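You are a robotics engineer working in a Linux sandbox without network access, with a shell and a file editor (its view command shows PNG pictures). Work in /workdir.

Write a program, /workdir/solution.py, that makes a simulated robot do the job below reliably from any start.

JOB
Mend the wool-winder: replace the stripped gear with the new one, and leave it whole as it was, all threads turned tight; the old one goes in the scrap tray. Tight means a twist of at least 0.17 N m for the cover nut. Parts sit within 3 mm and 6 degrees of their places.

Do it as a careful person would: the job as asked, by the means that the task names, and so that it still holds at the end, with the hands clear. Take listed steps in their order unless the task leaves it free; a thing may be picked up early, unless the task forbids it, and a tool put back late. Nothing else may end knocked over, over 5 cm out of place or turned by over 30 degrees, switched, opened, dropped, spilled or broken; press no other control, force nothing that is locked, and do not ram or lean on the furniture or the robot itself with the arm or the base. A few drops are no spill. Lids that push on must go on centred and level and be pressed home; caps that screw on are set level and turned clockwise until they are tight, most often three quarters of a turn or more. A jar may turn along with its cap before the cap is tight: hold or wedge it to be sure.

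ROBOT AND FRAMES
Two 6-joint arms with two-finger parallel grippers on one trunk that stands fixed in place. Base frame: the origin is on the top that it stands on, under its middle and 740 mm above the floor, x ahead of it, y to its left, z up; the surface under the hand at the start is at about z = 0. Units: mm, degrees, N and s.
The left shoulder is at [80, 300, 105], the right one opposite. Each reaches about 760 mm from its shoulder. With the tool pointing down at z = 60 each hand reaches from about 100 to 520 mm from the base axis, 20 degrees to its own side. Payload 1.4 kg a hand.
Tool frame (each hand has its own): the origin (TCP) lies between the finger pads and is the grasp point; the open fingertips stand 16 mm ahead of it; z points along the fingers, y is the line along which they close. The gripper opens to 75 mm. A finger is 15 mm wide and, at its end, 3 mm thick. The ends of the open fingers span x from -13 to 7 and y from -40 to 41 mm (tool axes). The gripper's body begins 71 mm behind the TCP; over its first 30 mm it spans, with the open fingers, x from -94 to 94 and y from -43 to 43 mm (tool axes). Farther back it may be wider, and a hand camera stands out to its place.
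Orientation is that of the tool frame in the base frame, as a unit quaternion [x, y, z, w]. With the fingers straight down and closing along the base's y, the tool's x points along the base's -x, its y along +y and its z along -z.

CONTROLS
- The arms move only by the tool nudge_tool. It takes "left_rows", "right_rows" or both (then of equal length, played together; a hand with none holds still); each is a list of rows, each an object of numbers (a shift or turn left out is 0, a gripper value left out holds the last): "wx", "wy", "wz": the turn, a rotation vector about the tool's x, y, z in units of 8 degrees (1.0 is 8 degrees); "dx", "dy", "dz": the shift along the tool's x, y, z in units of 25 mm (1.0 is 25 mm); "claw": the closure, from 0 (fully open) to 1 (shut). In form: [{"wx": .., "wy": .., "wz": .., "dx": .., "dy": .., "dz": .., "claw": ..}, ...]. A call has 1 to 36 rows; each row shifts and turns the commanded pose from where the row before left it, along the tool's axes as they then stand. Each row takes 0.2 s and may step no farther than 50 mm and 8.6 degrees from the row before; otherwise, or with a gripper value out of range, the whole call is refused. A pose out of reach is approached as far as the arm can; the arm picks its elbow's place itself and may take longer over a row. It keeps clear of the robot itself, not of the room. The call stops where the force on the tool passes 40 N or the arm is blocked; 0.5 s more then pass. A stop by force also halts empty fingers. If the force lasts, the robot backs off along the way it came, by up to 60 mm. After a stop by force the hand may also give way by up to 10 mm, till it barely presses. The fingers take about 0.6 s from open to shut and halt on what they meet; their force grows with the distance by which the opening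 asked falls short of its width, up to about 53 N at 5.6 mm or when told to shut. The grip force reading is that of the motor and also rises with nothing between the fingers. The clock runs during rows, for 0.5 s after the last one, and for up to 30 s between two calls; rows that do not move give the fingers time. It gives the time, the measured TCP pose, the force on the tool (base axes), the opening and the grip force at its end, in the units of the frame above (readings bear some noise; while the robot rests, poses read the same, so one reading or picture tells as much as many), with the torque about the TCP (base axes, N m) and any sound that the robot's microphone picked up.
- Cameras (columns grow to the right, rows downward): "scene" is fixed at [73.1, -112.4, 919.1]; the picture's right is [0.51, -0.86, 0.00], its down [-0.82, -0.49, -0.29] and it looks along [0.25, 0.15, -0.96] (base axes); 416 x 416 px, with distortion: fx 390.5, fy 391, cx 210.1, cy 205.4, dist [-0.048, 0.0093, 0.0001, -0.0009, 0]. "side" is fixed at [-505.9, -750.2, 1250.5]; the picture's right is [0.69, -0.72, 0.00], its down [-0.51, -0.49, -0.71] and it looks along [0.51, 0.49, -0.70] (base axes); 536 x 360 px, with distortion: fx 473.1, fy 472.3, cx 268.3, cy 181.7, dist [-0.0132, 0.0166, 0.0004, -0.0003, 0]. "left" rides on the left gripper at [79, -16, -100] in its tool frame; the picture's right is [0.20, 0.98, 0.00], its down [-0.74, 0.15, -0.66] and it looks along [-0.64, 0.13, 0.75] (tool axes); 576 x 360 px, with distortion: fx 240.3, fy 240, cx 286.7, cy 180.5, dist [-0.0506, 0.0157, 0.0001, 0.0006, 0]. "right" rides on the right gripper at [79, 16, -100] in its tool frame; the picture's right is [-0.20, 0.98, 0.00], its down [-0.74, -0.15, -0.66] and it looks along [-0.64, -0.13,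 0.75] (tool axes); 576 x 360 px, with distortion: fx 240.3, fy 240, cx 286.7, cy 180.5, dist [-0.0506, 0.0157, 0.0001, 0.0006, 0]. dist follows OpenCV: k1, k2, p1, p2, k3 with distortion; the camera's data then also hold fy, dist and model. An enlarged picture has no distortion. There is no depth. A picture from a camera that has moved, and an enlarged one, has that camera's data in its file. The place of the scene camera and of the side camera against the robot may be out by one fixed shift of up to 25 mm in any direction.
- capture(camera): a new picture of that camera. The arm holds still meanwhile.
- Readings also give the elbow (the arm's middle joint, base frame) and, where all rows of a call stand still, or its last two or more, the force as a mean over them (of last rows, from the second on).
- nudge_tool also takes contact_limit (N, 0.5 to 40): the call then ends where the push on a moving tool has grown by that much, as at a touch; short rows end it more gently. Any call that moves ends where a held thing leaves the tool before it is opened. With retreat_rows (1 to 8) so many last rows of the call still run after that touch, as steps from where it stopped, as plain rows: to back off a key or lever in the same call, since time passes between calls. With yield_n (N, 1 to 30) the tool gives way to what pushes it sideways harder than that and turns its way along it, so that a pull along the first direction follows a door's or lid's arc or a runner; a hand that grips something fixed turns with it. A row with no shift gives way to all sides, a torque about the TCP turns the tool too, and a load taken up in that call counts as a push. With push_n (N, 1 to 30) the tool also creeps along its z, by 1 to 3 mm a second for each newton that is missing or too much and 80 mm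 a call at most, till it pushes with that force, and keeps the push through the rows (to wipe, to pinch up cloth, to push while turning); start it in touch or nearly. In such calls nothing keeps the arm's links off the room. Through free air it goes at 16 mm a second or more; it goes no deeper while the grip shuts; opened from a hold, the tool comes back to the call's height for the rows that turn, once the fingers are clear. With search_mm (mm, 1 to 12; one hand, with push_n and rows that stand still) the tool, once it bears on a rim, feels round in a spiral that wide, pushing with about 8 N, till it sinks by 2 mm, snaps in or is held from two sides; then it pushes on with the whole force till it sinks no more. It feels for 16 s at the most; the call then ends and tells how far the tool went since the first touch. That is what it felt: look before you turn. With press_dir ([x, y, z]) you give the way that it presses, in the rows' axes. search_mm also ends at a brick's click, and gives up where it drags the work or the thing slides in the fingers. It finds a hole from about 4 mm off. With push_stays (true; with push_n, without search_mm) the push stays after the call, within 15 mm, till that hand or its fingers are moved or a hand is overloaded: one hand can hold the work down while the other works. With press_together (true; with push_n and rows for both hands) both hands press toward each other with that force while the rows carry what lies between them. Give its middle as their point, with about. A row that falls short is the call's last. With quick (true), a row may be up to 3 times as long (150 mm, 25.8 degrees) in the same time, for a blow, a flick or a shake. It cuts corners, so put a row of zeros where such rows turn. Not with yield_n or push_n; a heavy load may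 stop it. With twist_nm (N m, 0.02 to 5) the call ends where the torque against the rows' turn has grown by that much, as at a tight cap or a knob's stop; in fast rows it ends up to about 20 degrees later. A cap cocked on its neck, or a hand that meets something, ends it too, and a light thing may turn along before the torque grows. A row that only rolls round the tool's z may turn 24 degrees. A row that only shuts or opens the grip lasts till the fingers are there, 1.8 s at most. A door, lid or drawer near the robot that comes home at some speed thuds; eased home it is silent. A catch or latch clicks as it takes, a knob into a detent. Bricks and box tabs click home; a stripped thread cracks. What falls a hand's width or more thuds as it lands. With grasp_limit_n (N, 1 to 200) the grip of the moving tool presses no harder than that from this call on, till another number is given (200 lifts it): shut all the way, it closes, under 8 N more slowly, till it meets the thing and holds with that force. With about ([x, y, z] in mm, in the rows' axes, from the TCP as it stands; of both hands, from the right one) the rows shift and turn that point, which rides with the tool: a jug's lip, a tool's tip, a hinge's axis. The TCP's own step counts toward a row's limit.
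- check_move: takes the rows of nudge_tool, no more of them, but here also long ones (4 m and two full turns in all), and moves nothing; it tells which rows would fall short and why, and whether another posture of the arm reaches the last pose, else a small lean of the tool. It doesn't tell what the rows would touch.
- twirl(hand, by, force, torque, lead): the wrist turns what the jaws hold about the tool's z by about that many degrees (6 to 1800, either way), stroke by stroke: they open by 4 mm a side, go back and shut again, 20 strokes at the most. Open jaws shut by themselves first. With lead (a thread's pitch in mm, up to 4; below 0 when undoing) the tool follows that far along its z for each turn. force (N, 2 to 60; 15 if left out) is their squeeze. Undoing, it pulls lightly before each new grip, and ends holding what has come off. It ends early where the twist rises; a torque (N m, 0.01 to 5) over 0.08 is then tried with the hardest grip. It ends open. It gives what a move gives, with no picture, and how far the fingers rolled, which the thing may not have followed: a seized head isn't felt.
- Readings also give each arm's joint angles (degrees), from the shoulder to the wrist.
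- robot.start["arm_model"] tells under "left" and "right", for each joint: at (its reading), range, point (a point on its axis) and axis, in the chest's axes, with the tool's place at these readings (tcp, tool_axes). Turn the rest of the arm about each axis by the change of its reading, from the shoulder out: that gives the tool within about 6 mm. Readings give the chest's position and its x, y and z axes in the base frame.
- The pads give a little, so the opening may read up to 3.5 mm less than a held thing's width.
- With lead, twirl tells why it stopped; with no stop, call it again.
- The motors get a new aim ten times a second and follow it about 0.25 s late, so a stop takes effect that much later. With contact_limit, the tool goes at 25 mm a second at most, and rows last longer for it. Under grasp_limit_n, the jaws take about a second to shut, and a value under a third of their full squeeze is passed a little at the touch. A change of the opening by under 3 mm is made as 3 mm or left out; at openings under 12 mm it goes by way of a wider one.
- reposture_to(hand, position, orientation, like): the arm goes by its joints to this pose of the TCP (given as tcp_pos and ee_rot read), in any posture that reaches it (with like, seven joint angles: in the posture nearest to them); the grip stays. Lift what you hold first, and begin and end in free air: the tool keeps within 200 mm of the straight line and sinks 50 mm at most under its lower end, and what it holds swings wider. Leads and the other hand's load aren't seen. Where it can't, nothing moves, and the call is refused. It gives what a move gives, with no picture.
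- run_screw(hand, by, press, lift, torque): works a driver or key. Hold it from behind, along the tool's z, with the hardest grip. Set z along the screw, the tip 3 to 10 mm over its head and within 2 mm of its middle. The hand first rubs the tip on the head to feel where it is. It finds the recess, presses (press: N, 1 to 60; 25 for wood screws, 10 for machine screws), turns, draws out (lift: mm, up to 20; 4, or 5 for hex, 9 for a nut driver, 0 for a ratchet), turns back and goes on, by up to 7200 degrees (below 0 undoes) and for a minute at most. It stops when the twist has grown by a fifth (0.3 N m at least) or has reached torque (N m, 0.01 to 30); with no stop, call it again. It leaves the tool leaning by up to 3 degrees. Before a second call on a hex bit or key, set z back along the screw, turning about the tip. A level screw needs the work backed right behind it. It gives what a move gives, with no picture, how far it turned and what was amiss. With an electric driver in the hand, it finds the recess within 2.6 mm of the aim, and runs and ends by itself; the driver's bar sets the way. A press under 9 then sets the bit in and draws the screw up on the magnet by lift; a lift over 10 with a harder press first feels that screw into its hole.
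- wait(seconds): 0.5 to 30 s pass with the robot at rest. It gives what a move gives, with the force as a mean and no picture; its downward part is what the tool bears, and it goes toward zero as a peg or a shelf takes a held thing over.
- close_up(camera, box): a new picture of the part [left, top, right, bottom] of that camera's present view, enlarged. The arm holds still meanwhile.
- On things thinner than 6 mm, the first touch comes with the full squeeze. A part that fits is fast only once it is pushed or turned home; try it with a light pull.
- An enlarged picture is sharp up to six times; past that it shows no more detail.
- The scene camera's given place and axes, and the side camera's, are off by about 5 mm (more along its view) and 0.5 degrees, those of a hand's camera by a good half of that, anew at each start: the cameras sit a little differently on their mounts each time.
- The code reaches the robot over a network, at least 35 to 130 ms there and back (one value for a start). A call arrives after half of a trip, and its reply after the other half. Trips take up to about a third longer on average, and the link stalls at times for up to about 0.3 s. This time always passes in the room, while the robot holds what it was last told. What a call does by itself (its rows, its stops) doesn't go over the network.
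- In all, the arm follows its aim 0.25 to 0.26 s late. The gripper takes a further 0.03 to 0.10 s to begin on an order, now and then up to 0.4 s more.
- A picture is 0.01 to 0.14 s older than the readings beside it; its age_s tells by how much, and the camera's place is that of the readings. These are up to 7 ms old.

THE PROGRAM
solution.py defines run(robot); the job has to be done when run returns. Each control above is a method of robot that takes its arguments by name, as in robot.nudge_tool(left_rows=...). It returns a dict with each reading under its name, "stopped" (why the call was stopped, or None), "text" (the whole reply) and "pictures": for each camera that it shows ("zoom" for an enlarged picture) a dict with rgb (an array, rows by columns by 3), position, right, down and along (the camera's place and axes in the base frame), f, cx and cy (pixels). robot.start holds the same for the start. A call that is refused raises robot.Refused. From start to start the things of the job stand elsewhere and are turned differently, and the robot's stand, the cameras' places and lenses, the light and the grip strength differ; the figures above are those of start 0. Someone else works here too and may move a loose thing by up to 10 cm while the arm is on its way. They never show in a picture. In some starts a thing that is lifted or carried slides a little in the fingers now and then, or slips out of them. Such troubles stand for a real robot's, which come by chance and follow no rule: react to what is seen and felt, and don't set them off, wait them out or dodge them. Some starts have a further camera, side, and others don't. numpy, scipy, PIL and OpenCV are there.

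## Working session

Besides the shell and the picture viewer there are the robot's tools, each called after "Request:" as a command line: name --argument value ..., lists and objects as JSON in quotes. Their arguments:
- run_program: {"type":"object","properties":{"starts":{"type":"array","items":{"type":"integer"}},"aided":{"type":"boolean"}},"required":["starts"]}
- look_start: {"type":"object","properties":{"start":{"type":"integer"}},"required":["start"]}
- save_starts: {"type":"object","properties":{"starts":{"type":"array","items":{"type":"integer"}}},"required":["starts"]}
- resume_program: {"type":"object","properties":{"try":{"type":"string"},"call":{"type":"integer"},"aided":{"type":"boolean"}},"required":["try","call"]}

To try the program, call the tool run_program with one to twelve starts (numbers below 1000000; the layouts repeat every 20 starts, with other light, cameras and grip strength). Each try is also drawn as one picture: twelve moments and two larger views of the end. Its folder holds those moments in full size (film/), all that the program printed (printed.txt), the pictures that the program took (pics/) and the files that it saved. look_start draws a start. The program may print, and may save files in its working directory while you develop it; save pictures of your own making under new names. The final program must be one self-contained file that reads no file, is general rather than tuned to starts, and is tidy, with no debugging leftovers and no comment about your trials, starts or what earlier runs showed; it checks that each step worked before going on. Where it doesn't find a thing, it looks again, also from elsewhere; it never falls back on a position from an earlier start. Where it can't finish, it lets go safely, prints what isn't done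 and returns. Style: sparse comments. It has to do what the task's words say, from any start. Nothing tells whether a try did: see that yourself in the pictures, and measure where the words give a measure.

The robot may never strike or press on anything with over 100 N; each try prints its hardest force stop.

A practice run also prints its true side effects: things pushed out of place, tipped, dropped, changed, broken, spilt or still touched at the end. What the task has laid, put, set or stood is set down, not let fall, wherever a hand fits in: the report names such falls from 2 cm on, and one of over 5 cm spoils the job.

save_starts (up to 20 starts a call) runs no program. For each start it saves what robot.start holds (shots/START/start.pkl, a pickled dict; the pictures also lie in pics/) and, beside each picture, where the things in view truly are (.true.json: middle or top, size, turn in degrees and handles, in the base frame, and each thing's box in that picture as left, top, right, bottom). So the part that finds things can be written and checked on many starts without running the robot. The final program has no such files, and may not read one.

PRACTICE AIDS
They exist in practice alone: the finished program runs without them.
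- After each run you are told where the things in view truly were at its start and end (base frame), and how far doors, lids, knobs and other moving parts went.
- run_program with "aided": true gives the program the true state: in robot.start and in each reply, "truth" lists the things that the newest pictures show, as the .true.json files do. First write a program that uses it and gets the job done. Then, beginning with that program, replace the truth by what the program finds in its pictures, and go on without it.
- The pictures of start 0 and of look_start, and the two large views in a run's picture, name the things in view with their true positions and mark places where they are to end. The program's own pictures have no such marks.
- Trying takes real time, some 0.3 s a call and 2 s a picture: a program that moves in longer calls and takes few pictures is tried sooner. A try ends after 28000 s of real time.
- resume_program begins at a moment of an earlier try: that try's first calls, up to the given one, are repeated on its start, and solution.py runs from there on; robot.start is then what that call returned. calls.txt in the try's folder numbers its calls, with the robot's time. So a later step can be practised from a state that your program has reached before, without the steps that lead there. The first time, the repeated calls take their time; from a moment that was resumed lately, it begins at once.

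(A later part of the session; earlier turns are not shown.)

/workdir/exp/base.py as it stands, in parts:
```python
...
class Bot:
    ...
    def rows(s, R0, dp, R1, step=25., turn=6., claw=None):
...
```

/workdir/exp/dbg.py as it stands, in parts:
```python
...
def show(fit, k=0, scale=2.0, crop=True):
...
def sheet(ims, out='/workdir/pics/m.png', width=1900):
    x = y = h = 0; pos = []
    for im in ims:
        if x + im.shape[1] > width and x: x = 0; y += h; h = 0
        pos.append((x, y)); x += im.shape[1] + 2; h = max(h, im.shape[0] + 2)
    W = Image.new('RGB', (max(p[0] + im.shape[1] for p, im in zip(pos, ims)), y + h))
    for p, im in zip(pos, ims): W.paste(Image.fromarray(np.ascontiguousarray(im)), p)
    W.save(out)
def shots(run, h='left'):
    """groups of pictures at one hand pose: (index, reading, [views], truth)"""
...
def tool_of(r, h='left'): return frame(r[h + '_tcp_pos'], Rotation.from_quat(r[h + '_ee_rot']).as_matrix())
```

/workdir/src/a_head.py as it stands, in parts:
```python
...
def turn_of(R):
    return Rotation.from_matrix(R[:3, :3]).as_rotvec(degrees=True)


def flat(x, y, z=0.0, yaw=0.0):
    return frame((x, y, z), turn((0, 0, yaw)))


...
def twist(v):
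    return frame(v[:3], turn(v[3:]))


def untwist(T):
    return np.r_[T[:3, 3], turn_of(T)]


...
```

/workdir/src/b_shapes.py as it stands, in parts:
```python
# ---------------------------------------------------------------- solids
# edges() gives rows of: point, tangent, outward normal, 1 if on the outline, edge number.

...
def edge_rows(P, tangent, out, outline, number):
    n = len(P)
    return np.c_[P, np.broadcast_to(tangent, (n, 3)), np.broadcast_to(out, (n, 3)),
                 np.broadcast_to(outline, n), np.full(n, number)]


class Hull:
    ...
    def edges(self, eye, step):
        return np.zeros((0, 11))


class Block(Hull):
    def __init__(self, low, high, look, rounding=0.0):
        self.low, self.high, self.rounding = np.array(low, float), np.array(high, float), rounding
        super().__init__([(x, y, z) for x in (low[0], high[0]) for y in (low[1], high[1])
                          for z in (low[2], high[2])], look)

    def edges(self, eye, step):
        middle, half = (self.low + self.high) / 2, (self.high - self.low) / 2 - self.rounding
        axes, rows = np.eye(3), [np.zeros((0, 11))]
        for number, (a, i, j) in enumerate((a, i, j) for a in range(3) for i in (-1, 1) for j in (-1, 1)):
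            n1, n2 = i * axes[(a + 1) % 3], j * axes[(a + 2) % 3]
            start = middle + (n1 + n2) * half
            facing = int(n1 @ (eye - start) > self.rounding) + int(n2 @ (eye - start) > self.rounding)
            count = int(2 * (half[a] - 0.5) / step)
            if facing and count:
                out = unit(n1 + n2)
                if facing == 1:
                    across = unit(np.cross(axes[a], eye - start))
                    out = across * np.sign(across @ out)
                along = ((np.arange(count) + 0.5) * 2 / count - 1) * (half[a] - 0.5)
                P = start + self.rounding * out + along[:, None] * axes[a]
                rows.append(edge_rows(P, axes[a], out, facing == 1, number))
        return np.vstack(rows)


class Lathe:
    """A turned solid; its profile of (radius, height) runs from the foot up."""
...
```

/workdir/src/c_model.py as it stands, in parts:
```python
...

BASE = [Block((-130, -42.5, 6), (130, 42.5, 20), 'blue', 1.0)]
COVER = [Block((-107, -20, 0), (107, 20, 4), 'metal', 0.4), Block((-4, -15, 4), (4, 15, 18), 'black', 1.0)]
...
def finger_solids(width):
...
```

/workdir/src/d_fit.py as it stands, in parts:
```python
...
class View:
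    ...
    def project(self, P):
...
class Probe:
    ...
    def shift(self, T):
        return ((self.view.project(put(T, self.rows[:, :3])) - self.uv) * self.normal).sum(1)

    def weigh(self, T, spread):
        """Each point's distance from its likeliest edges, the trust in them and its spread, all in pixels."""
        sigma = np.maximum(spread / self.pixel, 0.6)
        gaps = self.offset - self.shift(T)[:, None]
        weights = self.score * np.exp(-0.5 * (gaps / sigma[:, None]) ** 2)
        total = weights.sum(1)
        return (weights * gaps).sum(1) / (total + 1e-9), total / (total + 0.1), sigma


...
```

Request:
run_program --starts '[0,5,11]' --aided true

```text
start 0: the program ran to its end; ended at 59 s after 126 calls; force stops 0; side effects: none; picture: runs/007_start0/film.png
truly, at the start (base frame, mm): winder base middle [337.0, 159.0, 52.0], turned -67.0 degrees; gear cover middle [331.0, 173.0, 48.0], turned -67.0 degrees; drive gear middle [317.0, 207.0, 38.0], turned -67.0 degrees; new gear middle [222.0, -159.0, 15.0], turned -103.0 degrees; cover nut middle [296.0, 257.0, 53.0], turned -67.0 degrees; cover nut middle [367.0, 89.0, 53.0], turned -67.0 degrees; hand wheel middle [317.0, 207.0, 65.0], turned -67.0 degrees; winding cone middle [346.0, 138.0, 84.0], turned -56.0 degrees; stripped gear middle [334.0, 166.0, 29.0], turned -60.0 degrees; scrap top [373.0, -235.0, 10.0], turned -91.0 degrees; scrap tray middle [373.0, -235.0, 17.0], turned -91.0 degrees; project board middle [317.0, 61.0, 3.0], turned -91.0 degrees; winder leaflet middle [579.0, 29.0, 133.0], turned -91.0 degrees
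truly, at the end (base frame, mm): winder base middle [337.0, 162.0, 52.0], turned -67.0 degrees; gear cover middle [331.0, 176.0, 48.0], turned -67.0 degrees; drive gear middle [316.0, 210.0, 38.0], turned -67.0 degrees; new gear middle [222.0, -159.0, 15.0], turned -103.0 degrees; spindle gear middle [345.0, 141.0, 38.0], turned -56.0 degrees; cover nut middle [295.0, 260.0, 53.0], turned -67.0 degrees; cover nut middle [366.0, 92.0, 53.0], turned -67.0 degrees; hand wheel middle [316.0, 210.0, 65.0], turned -67.0 degrees; winding cone middle [345.0, 141.0, 84.0], turned -56.0 degrees; stripped gear middle [334.0, 169.0, 29.0], turned -60.0 degrees; scrap top [373.0, -235.0, 10.0], turned -91.0 degrees; scrap tray middle [373.0, -235.0, 17.0], turned -91.0 degrees; project board middle [317.0, 61.0, 3.0], turned -91.0 degrees; winder leaflet middle [579.0, 29.0, 133.0], turned -91.0 degrees
go left [340 290 165] err [ 0.9 -0.9  0.2] [-0.23 -0.23  0.11] F [2.3, 0.8, 1.2] None dt 1.0
go left [321.4 195.8 160. ] err [-1.2  2.1 -1.5] [ 0.25  0.52 -0.4 ] F [1.9, -0.5, 0.0] None dt 1.2
go left [321.4 195.8 160. ] err [ 0.  -0.3  0.6] [-0.03 -0.23  0.32] F [0.5, 0.3, 0.7] None dt 1.7
go left [321.4 195.8 160. ] err [ 0.5 -0.6  0. ] [0.25 0.38 0.26] F [0.9, -1.5, 0.3] None dt 2.0
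go left [321.4 195.8 160. ] err [-1.1 -0.9 -0.3] [ 0.   -0.16 -0.08] F [0.9, -0.2, -0.2] None dt 1.1
go left [321.4 195.8 160. ] err [ 0.3 -0.3 -0.1] [-0.16 -0.32 -0.61] F [0.5, 0.3, 0.6] None dt 2.6
go left [321.4 195.8 160. ] err [-0.1  0.8 -0.2] [-0.05  0.22  0.07] F [0.9, 0.1, -0.1] None dt 1.6
go left [321.4 195.8 160. ] err [-0.2  0.1 -0.1] [0.04 0.16 0.03] F [1.8, -0.9, 1.1] None dt 1.7
go left [295.6 256.6 160. ] err [ 0.6  0.9 -0.2] [0.11 0.02 0.32] F [1.3, 0.9, 0.9] None dt 1.5
go left [295.6 256.6 105. ] err [-0.3 -1.  -0.3] [-0.22 -0.05 -0.16] F [0.8, -0.5, 0.9] None dt 1.0
go left [295.6 256.6 105. ] err [-0.7  0.2 -0.1] [0.   0.   0.44] F [-1.0, 0.3, -0.4] None dt 1.8
go left [295.6 256.6 105. ] err [ 1.2 -0.8 -0.7] [ 0.1  -0.06 -0.16] F [0.9, -0.7, 0.6] None dt 1.8
go left [295.6 256.6 105. ] err [-0.7  0.   1.2] [-0.04 -0.22 -0.6 ] F [-0.1, 0.9, 0.7] None dt 1.8
go left [295.6 256.6 105. ] err [-0.3  0.2 -1.1] [ 0.22  0.05 -0.04] F [1.1, -0.9, 0.7] None dt 1.8
go left [295.6 256.6 105. ] err [ 0.5  0.  -0.2] [-0.06  0.09  0.24] F [0.8, -0.2, 0.8] None dt 1.8
go left [295.6 256.6 160. ] err [-0.7 -0.8  0. ] [ 0.02 -0.11  0.32] F [-0.3, 0.7, 0.6] None dt 2.0
go left [281.8 135.6 160. ] err [-0.8  0.6  0.7] [-0.25  0.07 -0.04] F [-1.0, 0.4, -1.2] None dt 1.4
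go left [336.7  82.8 150. ] err [ 0.5 -0.1 -0.4] [-0.16  0.2  -0.4 ] F [-2.2, 1.5, -1.0] None dt 1.2
go left [336.7  82.8 150. ] err [-0.3  0.4 -2.3] [ 0.04 -0.25  0.38] F [-1.2, 1.3, -1.1] None dt 2.0
go left [244.9 119.9 150. ] err [0.6 1.3 1.9] [ 0.43  0.2  -0.4 ] F [0.9, -0.6, 1.9] None dt 2.1
go left [244.9 119.9  60. ] err [ 0.9 -0.5  1.5] [ 0.14 -0.09 -0.04] F [1.0, 0.2, 0.7] None dt 1.2
go left [217.6 184.4  60. ] err [ 0.3 -3.3 -0.5] [-0.97  0.15  0.18] F [2.1, -0.8, -0.7] None dt 3.0
go left [236.  192.2 100. ] err [-1.2  1.7 -0.7] [ 0.29 -0.29  0.43] F [-1.3, 0.2, -1.5] None dt 0.9

start 5: the program ran to its end; ended at 59 s after 126 calls; force stops 0; side effects: none; picture: runs/007_start5/film.png
truly, at the start (base frame, mm): winder base middle [249.0, 110.0, 52.0], turned -73.0 degrees; gear cover middle [245.0, 125.0, 48.0], turned -73.0 degrees; drive gear middle [234.0, 160.0, 38.0], turned -73.0 degrees; new gear middle [202.0, -89.0, 15.0], turned 99.0 degrees; cover nut middle [218.0, 212.0, 53.0], turned -73.0 degrees; cover nut middle [271.0, 38.0, 53.0], turned -73.0 degrees; hand wheel middle [234.0, 160.0, 65.0], turned -73.0 degrees; winding cone middle [256.0, 88.0, 84.0], turned -62.0 degrees; stripped gear middle [247.0, 117.0, 29.0], turned -66.0 degrees; scrap top [330.0, -229.0, 10.0], turned -90.0 degrees; scrap tray middle [330.0, -229.0, 17.0], turned -90.0 degrees; winder leaflet middle [534.0, 131.0, 133.0], turned -90.0 degrees; project board middle [270.0, 66.0, 3.0], turned -90.0 degrees
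truly, at the end (base frame, mm): winder base middle [249.0, 114.0, 52.0], turned -73.0 degrees; gear cover middle [245.0, 128.0, 48.0], turned -73.0 degrees; drive gear middle [234.0, 163.0, 38.0], turned -73.0 degrees; new gear middle [202.0, -89.0, 15.0], turned 99.0 degrees; spindle gear middle [256.0, 91.0, 38.0], turned -62.0 degrees; cover nut middle [218.0, 215.0, 53.0], turned -73.0 degrees; cover nut middle [271.0, 41.0, 53.0], turned -73.0 degrees; hand wheel middle [234.0, 163.0, 65.0], turned -73.0 degrees; winding cone middle [256.0, 91.0, 84.0], turned -62.0 degrees; stripped gear middle [247.0, 120.0, 29.0], turned -66.0 degrees; scrap top [330.0, -229.0, 10.0], turned -90.0 degrees; scrap tray middle [330.0, -229.0, 17.0], turned -90.0 degrees; project board middle [270.0, 66.0, 3.0], turned -90.0 degrees; winder leaflet middle [534.0, 131.0, 133.0], turned -90.0 degrees
go left [340 290 165] err [ 0.8  1.8 -0.4] [-0.23 -0.11  0.  ] F [1.3, 0.3, 0.5] None dt 1.2
go left [237.3 148.3 160. ] err [-1.  -1.9  0. ] [ 0.08  0.24 -0.09] F [1.1, 0.0, 0.7] None dt 1.9
go left [237.3 148.3 160. ] err [0.2 0.4 0.5] [-0.02 -0.11  0.16] F [1.6, -1.0, 0.5] None dt 1.7
go left [237.3 148.3 160. ] err [ 0.4  1.  -1.8] [ 0.09 -0.07  0.25] F [0.6, -0.2, 0.8] None dt 2.0
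go left [237.3 148.3 160. ] err [-0.4 -1.7  1.2] [0.   0.16 0.  ] F [-0.7, 1.2, -1.1] None dt 1.2
go left [237.3 148.3 160. ] err [0.3 0.3 0. ] [-0.02 -0.11 -0.54] F [1.0, -0.8, 0.6] None dt 2.5
go left [237.3 148.3 160. ] err [ 0.4 -0.1 -0.4] [ 0.02 -0.11 -0.09] F [0.4, -0.3, -0.1] None dt 1.6
go left [237.3 148.3 160. ] err [-0.   0.1  0. ] [ 0.1   0.05 -0.03] F [0.3, -0.3, 1.9] None dt 1.6
go left [218.  211.4 160. ] err [ 0.4 -0.1  0.7] [-0.03  0.23  0.36] F [0.0, -0.5, -0.4] None dt 1.6
go left [218.  211.4 105. ] err [-0.2  0.3  1.3] [-0.15  0.21  0.14] F [1.7, -0.6, 0.6] None dt 1.0
go left [218.  211.4 105. ] err [-0.7  0.6 -1.3] [-0.06 -0.22  0.23] F [0.3, 0.1, -0.4] None dt 1.8
go left [218.  211.4 105. ] err [-0.4 -0.9 -0.5] [ 0.12 -0.23 -0.33] F [1.0, 0.2, 0.2] None dt 1.9
go left [218.  211.4 105. ] err [-0.1  0.7  0.6] [-0.03  0.36 -0.24] F [0.2, 0.4, -0.7] None dt 1.8
go left [218.  211.4 105. ] err [ 0.7  0.  -0.6] [-0.21 -0.15 -0.2 ] F [0.8, 0.2, 0.5] None dt 1.8
go left [218.  211.4 105. ] err [-0.1 -1.1  1. ] [ 0.02 -0.26  0.52] F [-0.7, -0.7, 0.3] None dt 1.8
go left [218.  211.4 160. ] err [-1.4 -0.7 -0.6] [0.1  0.13 0.14] F [-0.6, 1.6, -0.8] None dt 1.8
go left [191.6  92.5 160. ] err [-0.9  0.9  0.8] [ 0.06  0.36 -0.2 ] F [-1.2, 0.5, -1.7] None dt 1.3
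go left [240.8  34.3 150. ] err [ 1.1 -0.1 -1.3] [ 0.15 -0.21 -0.2 ] F [-0.6, 1.7, -0.8] None dt 1.1
go left [240.8  34.3 150. ] err [-0.4  0.2 -0.1] [-0.38 -0.34  0.55] F [-0.4, 1.2, -0.5] None dt 2.0
go left [153.4  80.8 150. ] err [2.4 0.2 0.9] [ 0.32  0.16 -0.45] F [0.2, -1.2, 1.3] None dt 2.3
go left [153.4  80.8  60. ] err [-0.1  0.1  0.8] [-0.21 -0.15  0.02] F [0.4, 0.0, 1.9] None dt 1.2
go left [132.9 147.7  60. ] err [-1.8 -2.3 -0.4] [-0.37  0.18 -0.45] F [-0.7, -1.1, 0.2] None dt 3.2
go left [152.  153.6 100. ] err [-1.7  2.3  0.1] [0.44 0.18 0.49] F [-1.1, 1.3, -1.1] None dt 1.0

start 11: the program ran to its end; ended at 57 s after 126 calls; force stops 0; side effects: none; picture: runs/007_start11/film.png
truly, at the start (base frame, mm): winder base middle [290.0, 166.0, 52.0], turned -124.0 degrees; gear cover middle [298.0, 178.0, 48.0], turned -124.0 degrees; drive gear middle [319.0, 209.0, 38.0], turned -124.0 degrees; new gear middle [211.0, -205.0, 15.0], turned -8.0 degrees; spindle gear middle [277.0, 147.0, 38.0], turned -113.0 degrees; cover nut middle [350.0, 254.0, 53.0], turned -124.0 degrees; cover nut middle [247.0, 103.0, 53.0], turned -124.0 degrees; hand wheel middle [319.0, 209.0, 65.0], turned -124.0 degrees; winding cone middle [277.0, 147.0, 84.0], turned -113.0 degrees; stripped gear middle [294.0, 172.0, 29.0], turned -117.0 degrees; scrap top [324.0, -255.0, 10.0], turned -153.0 degrees; scrap tray middle [324.0, -255.0, 17.0], turned -153.0 degrees; project board middle [305.0, -29.0, 3.0], turned -89.0 degrees; winder leaflet middle [574.0, -26.0, 133.0], turned -90.0 degrees
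truly, at the end (base frame, mm): winder base middle [298.0, 176.0, 52.0], turned -125.0 degrees; gear cover middle [307.0, 188.0, 48.0], turned -125.0 degrees; drive gear middle [327.0, 218.0, 38.0], turned -125.0 degrees; new gear middle [211.0, -205.0, 15.0], turned -8.0 degrees; spindle gear middle [285.0, 157.0, 38.0], turned -115.0 degrees; cover nut middle [358.0, 263.0, 53.0], turned -125.0 degrees; cover nut middle [255.0, 113.0, 53.0], turned -125.0 degrees; hand wheel middle [327.0, 218.0, 65.0], turned -125.0 degrees; winding cone middle [285.0, 157.0, 84.0], turned -115.0 degrees; stripped gear middle [302.0, 181.0, 29.0], turned -117.0 degrees; scrap top [324.0, -255.0, 10.0], turned -153.0 degrees; scrap tray middle [324.0, -255.0, 17.0], turned -153.0 degrees; project board middle [305.0, -29.0, 3.0], turned -89.0 degrees; winder leaflet middle [574.0, -26.0, 133.0], turned -90.0 degrees
go left [340 290 165] err [3.3 0.8 0.3] [-0.11 -0.23  0.  ] F [1.5, 0.6, 1.0] None dt 1.0
go left [312.4 199.2 160. ] err [-2.  -2.4  1.4] [ 0.07  0.22 -0.08] F [-0.1, -1.0, 0.8] None dt 1.4
go left [312.4 199.2 160. ] err [-1.7  1.3 -1.5] [-0.02  0.16  0.51] F [0.6, 0.4, -0.6] None dt 1.6
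go left [312.4 199.2 160. ] err [1.1 0.3 0.5] [ 0.    0.   -0.05] F [1.4, 0.0, 0.7] None dt 2.1
go left [312.4 199.2 160. ] err [-0.1 -0.2  0.4] [-0.11 -0.04 -0.25] F [1.2, -0.1, -0.1] None dt 1.1
go left [312.4 199.2 160. ] err [-0.3 -0.3  0.1] [ 0.18 -0.14 -0.47] F [-2.2, 0.3, -1.6] None dt 2.5
go left [312.4 199.2 160. ] err [-1.   0.1 -0.4] [0.03 0.11 0.17] F [-1.6, 0.8, -0.8] None dt 1.6
go left [312.4 199.2 160. ] err [ 0.1 -0.8  0.8] [-0.01  0.11  0.07] F [2.0, -0.8, 1.0] None dt 1.6
go left [349.3 253.9 160. ] err [ 0.1 -0.8 -1.1] [ 0.01 -0.36  0.28] F [-1.6, 0.8, -1.4] None dt 1.5
go left [349.3 253.9 105. ] err [1.7 2.3 2.3] [ 0.04 -0.25 -0.08] F [0.0, -0.1, 0.6] None dt 0.9
go left [349.3 253.9 105. ] err [-1.9 -0.3 -1.2] [ 0.04  0.41 -0.13] F [-1.4, 0.2, -0.7] None dt 1.7
go left [349.3 253.9 105. ] err [ 0.1 -1.5  0.9] [-0.1  -0.05  0.21] F [1.7, -0.4, 1.2] None dt 1.8
go left [349.3 253.9 105. ] err [-0.6  0.8 -0.5] [-0.07 -0.09 -0.61] F [-0.9, 0.5, -0.9] None dt 1.8
go left [349.3 253.9 105. ] err [-0.2  0.5  0.6] [0.   0.   0.03] F [-0.6, 0.3, 0.3] None dt 1.8
go left [349.3 253.9 105. ] err [ 0.7 -1.2 -0.3] [0.   0.   0.25] F [2.3, -0.2, 1.3] None dt 1.8
go left [349.3 253.9 160. ] err [ 0.7 -0.2 -1.1] [0.03 0.11 0.39] F [-0.7, 0.2, -1.3] None dt 1.7
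go left [240.3 199.6 160. ] err [-1.6  0.9 -1.6] [-0.15  0.29 -0.44] F [0.9, -0.2, 1.5] None dt 1.2
go left [226.  124.7 150. ] err [-0.8  1.1  1.6] [ 0.15 -0.29 -0.08] F [-1.3, -0.1, -0.2] None dt 1.2
go left [226.  124.7 150. ] err [ 1.2 -0.   0.1] [ 0.24 -0.09  0.35] F [1.8, -1.1, -0.2] None dt 2.0
go left [207.1 221.9 150. ] err [ 1.7 -1.  -0.2] [-0.29 -0.15 -0.19] F [-0.7, -0.5, 0.1] None dt 1.9
go left [207.1 221.9  60. ] err [-0.4  0.1  2.3] [0.07 0.22 0.03] F [-0.3, 0.0, 0.3] None dt 1.1
go left [246.2 280.   60. ] err [-4.9  0.1 -1.7] [-0.23  0.43 -0.08] F [-1.4, 0.2, -0.3] None dt 3.3
go left [262.8 268.8 100. ] err [ 2.3 -1.1  0.2] [-0.32 -0.26 -0.08] F [-1.8, 0.5, -0.4] None dt 0.9
```

```bash
cd /workdir; ls -l --time-style=full-iso runs/00[789]*/log.pkl; df -h /workdir | tail -1
```

```text
-rw-r--r-- 1 agent agent 59129016 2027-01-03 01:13:42.356839058 +0000 runs/007_start0/log.pkl
-rw-r--r-- 1 agent agent 59141809 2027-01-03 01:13:38.700839222 +0000 runs/007_start11/log.pkl
-rw-r--r-- 1 agent agent 59129561 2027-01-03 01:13:43.588839002 +0000 runs/007_start5/log.pkl
/dev/vda        252G  1.8G   80G   3% /
```

```bash
cd /workdir
cat > exp/bundle.py <<'E'
from scipy.spatial import cKDTree
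def bundle(data, build, par, sd, rounds=3, fixed_pose=False):
    """data: list of dict(views,T,screens,key). build(par,key)-> solids. refines par (dict) in place"""
    names = [n for n in par if sd.get(n, sd['*']) > 0]; p0 = dict(par)
    for it in range(rounds):
        H = np.diag([1 / sd.get(n, sd['*']) ** 2 for n in names]); g = -H @ np.array([par[n] - p0[n] for n in names]); ms = []
        for d in data:
            sol = build(par, d['key'])
            f = Fit(d['views'], sol, d['T'], d.get('sigma', [3, 3, 3, 3, 3, 3]), d['screens'], d.get('centre', (0, 0, 30)), (2.5, 1.2) if it < rounds - 1 else (1.2, 0.8))
            d['T'] = f.T; d['fit'] = f; ms.append(f.match)
            pert = [build({**par, n: par[n] + 0.05}, d['key']) for n in names]
            Js, rs, ws = [], [], []
            for p in f.probes:
                gap, trust, sg = p.weigh(f.T, 0.5 if it < rounds - 1 else 0.25)
                J = np.zeros((len(gap), 6 + len(names)))
                for a, e in enumerate(np.eye(6)): J[:, a] = (p.shift(f.T @ twist(0.01 * e)) - p.shift(f.T)) / 0.01
                def dense(s, S):
                    r = s.edges(inv(f.T @ S)[:3, 3], 0.25); return put(S, r[:, :3]), r[:, 10], r[:, 3:6] @ S[:3, :3].T
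                def near(s, S, m):
                    Q, ids, tan = dense(s, S); P = p.rows[m, :3]
                    if not len(Q): return P
                    j = cKDTree(np.c_[Q, ids * 50]).query(np.c_[P, p.rows[m, 10] * 50])[1]
                    D = Q[j] - P; D -= (D * tan[j]).sum(1)[:, None] * tan[j]
                    D[norm(D, axis=1) > 0.3] = 0
                    return P + D
                for k, (s, S) in enumerate(sol):
                    m = p.rows[:, 11] == k
                    if not m.any(): continue
                    u0 = None
                    for a, ps in enumerate(pert):
                        s2, S2 = ps[k]
                        if np.allclose(S, S2) and np.allclose(s.points, s2.points) and getattr(s, 'rounding', 0) == getattr(s2, 'rounding', 0): continue
                        if u0 is None: u0 = p.view.project(put(f.T, near(s, S, m)))
                        J[m, 6 + a] = ((p.view.project(put(f.T, near(s2, S2, m))) - u0) * p.normal[m]).sum(1) / 0.05
                Js.append(J); rs.append(gap); ws.append(0.3 * trust / sg ** 2)
            J = np.vstack(Js); r = np.concatenate(rs); w = np.concatenate(ws)
            A = (J.T * w) @ J; bb = (J.T * w) @ r; A[:6, :6] += np.diag(1 / np.array(d.get('sigma', [3] * 6)) ** 2.)
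            K = A[6:, :6] @ inv(A[:6, :6]); H += A[6:, 6:] - K @ A[:6, 6:]; g += bb[6:] - K @ bb[:6]
        step = np.linalg.solve(H, g) * (1.3 if it < rounds - 1 else 1)
        for n, s in zip(names, step): par[n] += s
        print('match %.3f' % np.mean(ms), 'step %.2f' % np.abs(step).max())
    print(' '.join('%s=%.2f(%.2f)' % (n, par[n], s) for n, s in zip(names, np.sqrt(np.diag(inv(H))))))
E
cat > /tmp/b.py <<'E'
exec(open('/workdir/exp/dbg.py').read()); exec(open('/workdir/exp/bundle.py').read())
import functools
par=dict(bz0=6,br=1.0,bw=42.5,cx0=-122,cx1=92,cw=20,cz0=40,cz1=44,cr=.4,hx0=-19,hx1=-11,hw=15,hz=58,nr=12.3,nz=15,nr2=10,nh=18,nx0=-106,nx1=76,wx=-52,wr=27,wz0=46,wz1=58,wr2=25.5,wz2=60,
 kx=23,kr=24.6,kz0=46,kz1=50,kr1=17.5,kr2=13.5,kz2=119,kr3=11,kz3=122)
L=functools.lru_cache(None)(lambda prof,look,cr=True: Lathe(list(prof),look,creases=cr))
B=functools.lru_cache(None)(Block)
def build(p,key):
    globals().update(p); I=np.eye(4)
    nut=L(((nr,0),(nr,nz),(nr2,nh)),'black',False)
    return [(B((-130,-bw,bz0),(130,bw,20),'blue',br),I),(B((cx0,-cw,cz0),(cx1,cw,cz1),'metal',cr),I),(B((hx0,-hw,44),(hx1,hw,hz),'black',1.),I),
      (nut,flat(nx0,0,44)),(nut,flat(nx1,0,44)),(L(((wr,wz0),(wr,wz1),(wr2,wz2)),'red'),flat(wx,0)),(L(((kr,kz0),(kr,kz1),(kr1,kz1),(kr2,kz2),(kr3,kz3)),'cream',True),flat(kx,0))]
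data=[]
for run in('007_start0','007_start5','007_start11'):
    C=np.eye(4)
    for k,(i,r,views,tr) in enumerate(shots(run)):
        if len(views)<2 or k in (4,5,11,12,18,19): continue
        t=[t for t in tr if t['name']=='winder base'][0]; W=flat(*t['centre'][:2],0,t['yaw'])
        v=views[0]; ct=inv(v.T)@tool_of(r); scr=[(s,ct) for s in finger_solids(r['left_grip_width'])]
        f=Fit(views[:1],build(par,0),inv(v.T)@W,[10,10,10,5,5,5],scr,(0,0,30),(16,8,3,1.2))
        if f.match>.62: data.append(dict(views=views[1:],T=f.T,screens=scr,key=0))
        else: print(run,k,'%.2f'%f.match,end='; ')
data=data[::2]
print(len(data))
bundle(data,build,par,{'*':1.5,'kr2':2,'kz3':.3,'nh':.3},5)
sheet([show(data[j]['fit'],k,1,False) for j in (0,5) for k in range(3)])
E
time python3 /tmp/b.py
```

```text
007_start0 8 0.60; 21
match 0.711 step 1.31
match 0.759 step 0.34
match 0.763 step 0.40
match 0.769 step 0.32
match 0.773 step 0.35
bz0=7.38(0.06) br=1.60(0.09) bw=42.47(0.01) cx0=-122.01(0.05) cx1=91.62(0.06) cw=19.89(0.02) cz0=39.60(0.05) cz1=44.55(0.04) cr=0.44(0.09) hx0=-18.91(0.04) hx1=-9.57(0.04) hw=15.80(0.02) hz=58.64(0.05) nr=11.98(0.02) nz=15.19(0.08) nr2=9.88(0.17) nh=18.25(0.18) nx0=-106.06(0.04) nx1=75.82(0.05) wx=-52.09(0.03) wr=26.90(0.01) wz0=47.32(0.05) wz1=58.37(0.04) wr2=24.90(0.01) wz2=60.44(0.03) kx=22.80(0.04) kr=24.94(0.01) kz0=46.25(0.05) kz1=50.60(0.04) kr1=17.10(0.02) kr2=13.71(0.02) kz2=117.92(0.12) kr3=10.97(0.03) kz3=122.32(0.07)
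real	0m49.181s
user	0m58.971s
sys	0m0.676s
```

View /workdir/pics/m.png

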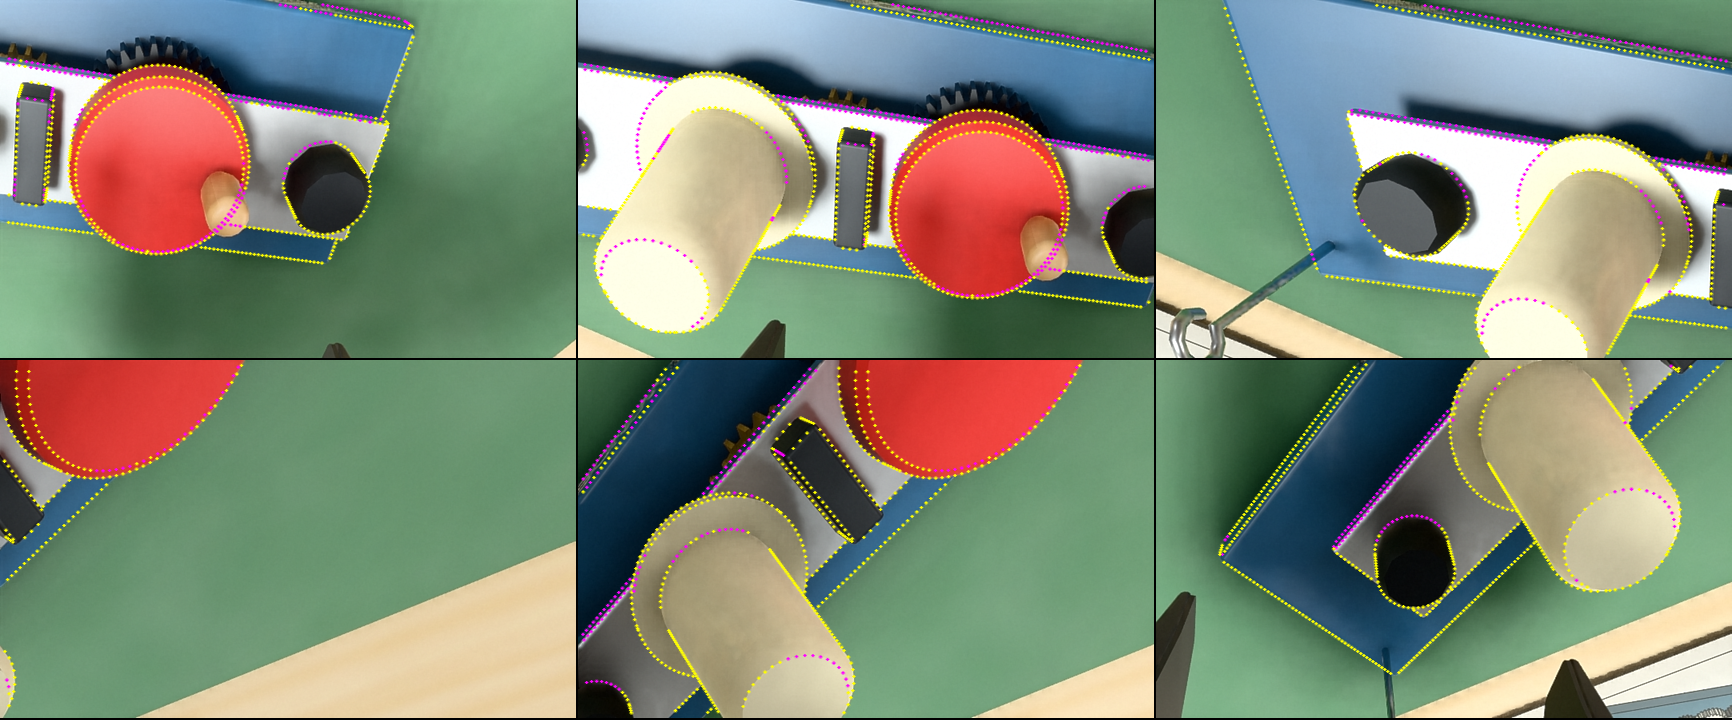

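```bash
cd /workdir; python3 - <<'E'
p='src/b_shapes.py'; s=open(p).read()
s=s.replace("""class Block(Hull):
    def __init__(self, low, high, look, rounding=0.0):
        self.low, self.high, self.rounding = np.array(low, float), np.array(high, float), rounding
""","""class Block(Hull):
    \"\"\"A box. The sides of a shiny one mirror what is near, so only the edges of its top count.\"\"\"

    def __init__(self, low, high, look, rounding=0.0, shiny=False):
        self.low, self.high = np.array(low, float), np.array(high, float)
        self.rounding, self.shiny = rounding, shiny
""")
s=s.replace("""            if facing and count:
""","""            if facing and count and (not self.shiny or (n1 + n2)[2] > 0):
""")
s=s.replace("rows.append(edge_rows(P, axes[a], out, facing == 1, number))","rows.append(edge_rows(P, axes[a], n1 + n2, 1 if facing == 1 else 0.5 * self.shiny, number))")
s=s.replace("""                rows.append(edge_rows(P, axes[a], n1 + n2, 1 if""","""                rows.append(edge_rows(P, axes[a], (n1 + n2) * (1, 1, 0) if self.shiny and facing == 2 else out,
                                      1 if""")
s=s.replace("1 if on the outline, edge number","1 on the outline (0.5 if vague), edge number")
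open(p,'w').write(s)
p='src/d_fit.py'; s=open(p).read()
s=s.replace("sigma = np.maximum(spread / self.pixel, 0.6)","sigma = np.maximum(np.hypot(spread, 0.5 * (self.rows[:, 9] == 0.5)) / self.pixel, 0.6)")
open(p,'w').write(s)
p='/tmp/b.py'; s=open(p).read()
s=s.replace("par=dict(bz0=6,","par=dict(nr0=10,nz0=2,wr0=25,").replace("cz0=40,","").replace("cz1=44,","cz1=44.5,").replace("hx1=-11,hw=15,","hx1=-9.5,hw=16,").replace("wz0=46,","wz0=48,").replace("wr2=25.5","wr2=25").replace("kr=24.6","kr=25").replace("kr1=17.5","kr1=17").replace("kz2=119","kz2=118")
s=s.replace("(-130,-bw,bz0),(130,bw,20),'blue',br)","(-130,-bw,6),(130,bw,20),'blue',br,True)").replace("(cx0,-cw,cz0),(cx1,cw,cz1),'metal',cr)","(cx0,-cw,39.5),(cx1,cw,cz1),'metal',cr,True)")
s=s.replace("((nr,0),(nr,nz)","((nr0,0.4),(nr,nz0),(nr,nz)").replace("((wr,wz0),","((wr0,46.4),(wr,wz0),")
s=s.replace("f.match>.62","f.match>.55").replace(",5)\nsheet",",6)\nsheet")
open(p,'w').write(s)
E
time python3 /tmp/b.py
```

```text
007_start0 20 0.46; 007_start11 20 0.54; 20
match 0.804 step 0.86
match 0.823 step 0.42
match 0.823 step 0.07
match 0.823 step 0.05
match 0.823 step 0.07
match 0.823 step 0.10
nr0=10.07(0.09) nz0=3.06(0.08) wr0=25.00(1.50) br=-0.01(0.12) bw=42.42(0.02) cx0=-122.32(0.06) cx1=91.93(0.06) cw=19.94(0.02) cz1=44.80(0.06) cr=0.08(0.11) hx0=-18.92(0.04) hx1=-9.42(0.04) hw=15.82(0.02) hz=58.83(0.05) nr=12.15(0.02) nz=15.38(0.09) nr2=10.36(0.08) nh=18.30(0.08) nx0=-106.39(0.05) nx1=76.04(0.05) wx=-52.28(0.04) wr=27.01(0.01) wz0=47.65(0.06) wz1=58.73(0.05) wr2=25.00(0.02) wz2=60.77(0.04) kx=22.92(0.04) kr=25.04(0.02) kz0=46.64(0.06) kz1=50.97(0.05) kr1=17.15(0.02) kr2=13.79(0.03) kz2=118.21(0.14) kr3=11.07(0.04) kz3=122.71(0.08)
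real	0m51.604s
user	1m2.928s
sys	0m0.663s
```

```bash
cd /workdir; python3 - <<'E'
p='src/c_model.py'; s=open(p).read()
a=s.index("BASE = ["); b=s.index("HUB = ")
s=s[:a]+'''BASE = [Block((-129.8, -42.35, 6), (129.8, 42.35, 19.65), 'blue', shiny=True)]
COVER = [Block((-106.95, -19.9, 0), (106.95, 19.9, 5), 'metal', shiny=True),
         Block((-3.7, -15.8, 5), (5.7, 15.8, 19), 'black', 1.0)]
NUT = [Lathe([(10.1, 0), (12.15, 2.6), (12.15, 15), (10.3, 18)], 'black', creases=False)]
WHEEL = [Lathe([(26, 0), (27, 1), (27, 12), (25, 14)], 'red')]
CONE = [Lathe([(25, 0), (25, 4.2), (17.1, 4.2), (13.75, 71.5), (11, 76)], 'cream')]
'''+s[b:]
open(p,'w').write(s)
E
cat > /tmp/c.py <<'E'
exec(open('/workdir/exp/dbg.py').read())
from scipy.optimize import least_squares
def at(sol,T): return [(s,T) for s in sol]
sol=at(BASE,np.eye(4))+at(COVER,flat(-15,0,39.4))+at(NUT,flat(-106,0,44.4))+at(NUT,flat(76,0,44.4))+at(WHEEL,flat(-52,0,46.4))+at(CONE,flat(23,0,46.4))
out={}
for run in('007_start0','007_start5','007_start11'):
    C=np.eye(4); obs=[]
    for k,(i,r,views,tr) in enumerate(shots(run)):
        t=[t for t in tr if t['name']=='winder base'][0]; W=flat(*t['centre'][:2],0,t['yaw'])
        v=views[0]; ct=inv(v.T)@tool_of(r); scr=[(s,ct) for s in finger_solids(r['left_grip_width'])]
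        f=Fit(views[:1],sol,inv(v.T)@C@W,[10,10,10,5,5,5],scr,(0,0,30),(16,8,3,1.2))
        f2=Fit(views,sol,f.T,[3,3,3,3,3,3],scr,(0,0,30),(2,1)) if len(views)>1 else f
        if f.match>.6: C=v.T@f2.T@inv(W)
        obs.append(dict(k=k,r=r,W=W,cam=v.T,T=f2.T,T1=f.T,match=f2.match,info=f2.info,n=len(views)))
    out[run]=(pickle.load(open(f'runs/{run}/log.pkl','rb'))[0]['rep']['arm_model'],obs)
pickle.dump(out,open('/tmp/obs.pkl','wb'))
for run,(am,obs) in out.items():
    print(run)
    for o in obs[:21] if run.endswith('11') else obs[:21:2]:
        Tt=tool_of(o['r']); ct=inv(o['cam'])@Tt; true=o['W']@inv(o['T'])@ct; t1=o['W']@inv(o['T1'])@ct
        print(o['k'],Tt[:3,3].round(),o['r']['left_joint angles'][6],'dp',true[:3,3]-Tt[:3,3],'dr',turn_of(true@inv(Tt)),'%.2f'%o['match'],'single-zoom',untwist(inv(true)@t1))
E
python3 /tmp/c.py
```

```text
007_start0
0 [320. 198. 158.] 38.4 dp [-0.67 -0.74  3.  ] dr [ 2.39  0.06 -1.78] 0.82 single-zoom [-0.11  0.28 -0.44  0.05  0.11 -0.01]
2 [322. 195. 160.] -39.2 dp [0.02 2.47 4.51] dr [ 2.03 -0.71 -1.55] 0.84 single-zoom [ 0.11  0.75 -0.69  0.28  0.07  0.06]
4 [322. 196. 160.] 3.6 dp [-1.07 -0.5   4.01] dr [ 2.4  -0.25 -1.79] 0.83 single-zoom [ 0.5   0.81  0.48  0.2  -0.33  0.29]
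6 [321. 196. 160.] 76.0 dp [-0.47 -1.3   2.02] dr [ 2.3   0.3  -1.91] 0.82 single-zoom [ 0.03  0.37 -0.63  0.06  0.05 -0.05]
8 [295. 256. 105.] 28.3 dp [-1.23 -0.26  3.57] dr [ 2.32  0.49 -1.5 ] 0.80 single-zoom [-0.18  0.34  0.19  0.2   0.07 -0.01]
10 [297. 256. 104.] -48.7 dp [0.09 2.5  5.33] dr [ 2.2  -0.22 -1.5 ] 0.84 single-zoom [-0.5   0.32  0.11  0.17  0.02 -0.08]
12 [295. 257. 104.] 28.4 dp [-1.1  -1.49  3.4 ] dr [ 2.29  0.43 -1.79] 0.80 single-zoom [-0.11  0.33  0.17  0.15  0.05  0.03]
14 [295. 256. 160.] 28.8 dp [-1.19  0.19  3.34] dr [ 2.18  0.46 -1.43] 0.76 single-zoom [ 0.  0.  0.  0. -0.  0.]
16 [337.  83. 150.] 54.8 dp [1.15 0.12 1.23] dr [ 2.76 -0.66 -1.57] 0.78 single-zoom [-0.35  0.85 -1.89  0.45  0.48  0.15]
18 [246. 121. 152.] 58.3 dp [0.29 1.   1.72] dr [ 2.7  -0.77 -2.12] 0.72 single-zoom [-0. -0.  0.  0. -0.  0.]
20 [218. 181.  60.] 49.6 dp [13.06  8.8  -0.94] dr [-0.34  0.82 -2.43] 0.34 single-zoom [-2.03  0.44  2.19 -0.05 -1.52  0.66]
007_start5
0 [236. 146. 160.] 49.6 dp [ 4.85  1.07 -5.12] dr [ 1.55 -1.12  1.34] 0.79 single-zoom [-0.22  0.24  0.09  0.07  0.05  0.08]
2 [238. 149. 158.] -27.4 dp [ 1.32 -2.19 -3.9 ] dr [ 1.44 -1.73  1.56] 0.84 single-zoom [-0.25  0.67 -0.16  0.26  0.1   0.07]
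4 [238. 149. 160.] 14.3 dp [ 3.34 -1.62 -4.55] dr [ 1.55 -1.22  1.2 ] 0.81 single-zoom [-0.32  0.18  0.04  0.02 -0.11  0.08]
6 [237. 148. 160.] 86.7 dp [ 3.55  3.41 -5.12] dr [ 1.4  -1.    1.18] 0.79 single-zoom [-0.13  0.14  0.15 -0.02  0.03 -0.04]
8 [218. 212. 106.] 37.7 dp [ 3.8   1.4  -4.74] dr [ 1.64 -0.71  1.36] 0.80 single-zoom [-0.18  0.13  0.01  0.07  0.12  0.  ]
10 [218. 210. 104.] -35.5 dp [ 1.37 -1.81 -3.77] dr [ 1.47 -1.48  1.55] 0.83 single-zoom [-0.39  0.3  -0.49  0.03  0.19  0.05]
12 [219. 211. 104.] 37.5 dp [ 3.94  1.19 -4.83] dr [ 1.6  -0.71  1.24] 0.80 single-zoom [-0.16  0.14  0.08  0.09  0.08 -0.  ]
14 [217. 211. 159.] 38.2 dp [ 4.91  2.28 -4.94] dr [ 1.41 -0.67  1.53] 0.76 single-zoom [ 0. -0.  0. -0. -0. -0.]
16 [242.  34. 149.] 65.4 dp [ 5.86  0.69 -6.17] dr [ 1.54 -1.64  1.61] 0.76 single-zoom [-0.85  0.66 -1.12  0.32  0.46 -0.07]
18 [156.  81. 151.] 72.9 dp [ 6.51  0.96 -4.86] dr [ 1.23 -1.33  1.48] 0.70 single-zoom [0. 0. 0. 0. 0. 0.]
20 [131. 145.  60.] 67.7 dp [ 6.38  0.58 -6.75] dr [ 1.31 -1.94  2.18] 0.67 single-zoom [-1.11 -4.    3.22 -0.06 -1.91 -2.41]
007_start11
0 [310. 197. 161.] -10.1 dp [2.07 4.45 3.51] dr [ 2.16  0.41 -0.11] 0.81 single-zoom [ 0.51  0.37 -0.14  0.09 -0.37  0.  ]
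1 [311. 200. 158.] -45.2 dp [2.92 4.76 3.65] dr [ 2.12  0.44 -0.02] 0.81 single-zoom [ 1.01  0.01  0.61 -0.28 -0.76 -0.07]
2 [314. 200. 160.] -93.1 dp [2.76 4.15 2.48] dr [ 1.9   0.55 -0.14] 0.77 single-zoom [ 0.36  0.56 -1.52 -0.17  0.3  -0.29]
3 [312. 199. 160.] -113.8 dp [2.25 1.92 2.02] dr [ 2.13  0.83 -0.28] 0.83 single-zoom [-0.32 -0.24 -1.32 -0.2   0.37 -0.15]
4 [312. 199. 160.] -45.7 dp [2.86 3.16 4.05] dr [ 2.02  0.3  -0.36] 0.82 single-zoom [ 1.02 -0.07  0.46 -0.27 -0.66  0.08]
5 [311. 199. 160.] -10.3 dp [1.63 3.72 3.67] dr [ 2.09  0.41 -0.34] 0.81 single-zoom [ 0.41  0.32 -0.14  0.08 -0.32  0.02]
6 [312. 198. 161.] 24.2 dp [0.11 3.4  2.96] dr [ 2.16  0.68 -0.37] 0.77 single-zoom [ 0.19  0.17  0.24  0.02 -0.24 -0.12]
7 [349. 253. 159.] -21.3 dp [0.44 2.9  4.04] dr [ 1.5   0.63 -0.39] 0.79 single-zoom [ 0.  0. -0. -0. -0.  0.]
8 [351. 256. 107.] -22.2 dp [0.48 2.57 3.89] dr [ 1.72  0.86 -0.3 ] 0.80 single-zoom [-0.11  0.46  0.03  0.17 -0.38  0.09]
9 [347. 254. 104.] -62.3 dp [2.57 3.71 3.33] dr [1.64 0.81 0.05] 0.83 single-zoom [-1.34  0.89  1.8   0.31 -0.43  0.68]
10 [349. 252. 106.] -106.3 dp [1.42 1.17 2.43] dr [ 1.61  0.96 -0.25] 0.83 single-zoom [ 0.44  0.22 -1.45 -0.14  0.28  0.11]
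11 [349. 255. 104.] -63.0 dp [1.97 2.05 3.23] dr [ 1.63  0.86 -0.38] 0.82 single-zoom [-1.29  0.83  1.63  0.27 -0.36  0.6 ]
12 [349. 254. 106.] -21.9 dp [0.8  2.82 3.93] dr [ 1.7   0.85 -0.33] 0.80 single-zoom [-0.03  0.28  0.02  0.07 -0.33  0.09]
13 [350. 253. 105.] 17.8 dp [-1.    2.17  3.67] dr [ 1.82  1.11 -0.36] 0.83 single-zoom [ 0.2   0.46 -0.14  0.21 -0.15 -0.23]
14 [350. 254. 159.] -21.4 dp [1.06 4.08 3.63] dr [ 1.47  0.55 -0.14] 0.78 single-zoom [ 0.  0.  0. -0. -0. -0.]
15 [239. 200. 158.] -4.5 dp [2.42 4.86 3.2 ] dr [ 2.3   0.17 -0.15] 0.79 single-zoom [ 0.35  0.68 -0.46  0.11 -0.16  0.21]
16 [225. 126. 152.] 10.7 dp [4.33 5.72 2.2 ] dr [ 2.64 -0.46 -0.16] 0.77 single-zoom [ 0.26  0.57 -1.21  0.27 -0.03  0.13]
17 [227. 125. 150.] -40.3 dp [6.98 5.33 2.36] dr [ 2.44 -0.62  0.08] 0.79 single-zoom [-0.25  0.04  0.24 -0.26 -0.15 -0.31]
18 [209. 221. 150.] -5.0 dp [3.   5.2  3.15] dr [ 2.14  0.29 -0.49] 0.74 single-zoom [ 0.  0.  0. -0.  0. -0.]
19 [207. 222.  62.] -4.8 dp [4.56 1.24 2.78] dr [2.33 0.96 1.58] 0.60 single-zoom [-1.47 -2.03 -0.73 -0.15  0.62 -1.3 ]
20 [241. 280.  58.] -22.8 dp [2.37 4.77 4.13] dr [ 1.69  0.86 -0.88] 0.66 single-zoom [-2.01 -6.47  4.77  0.25 -2.43 -3.56]
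```

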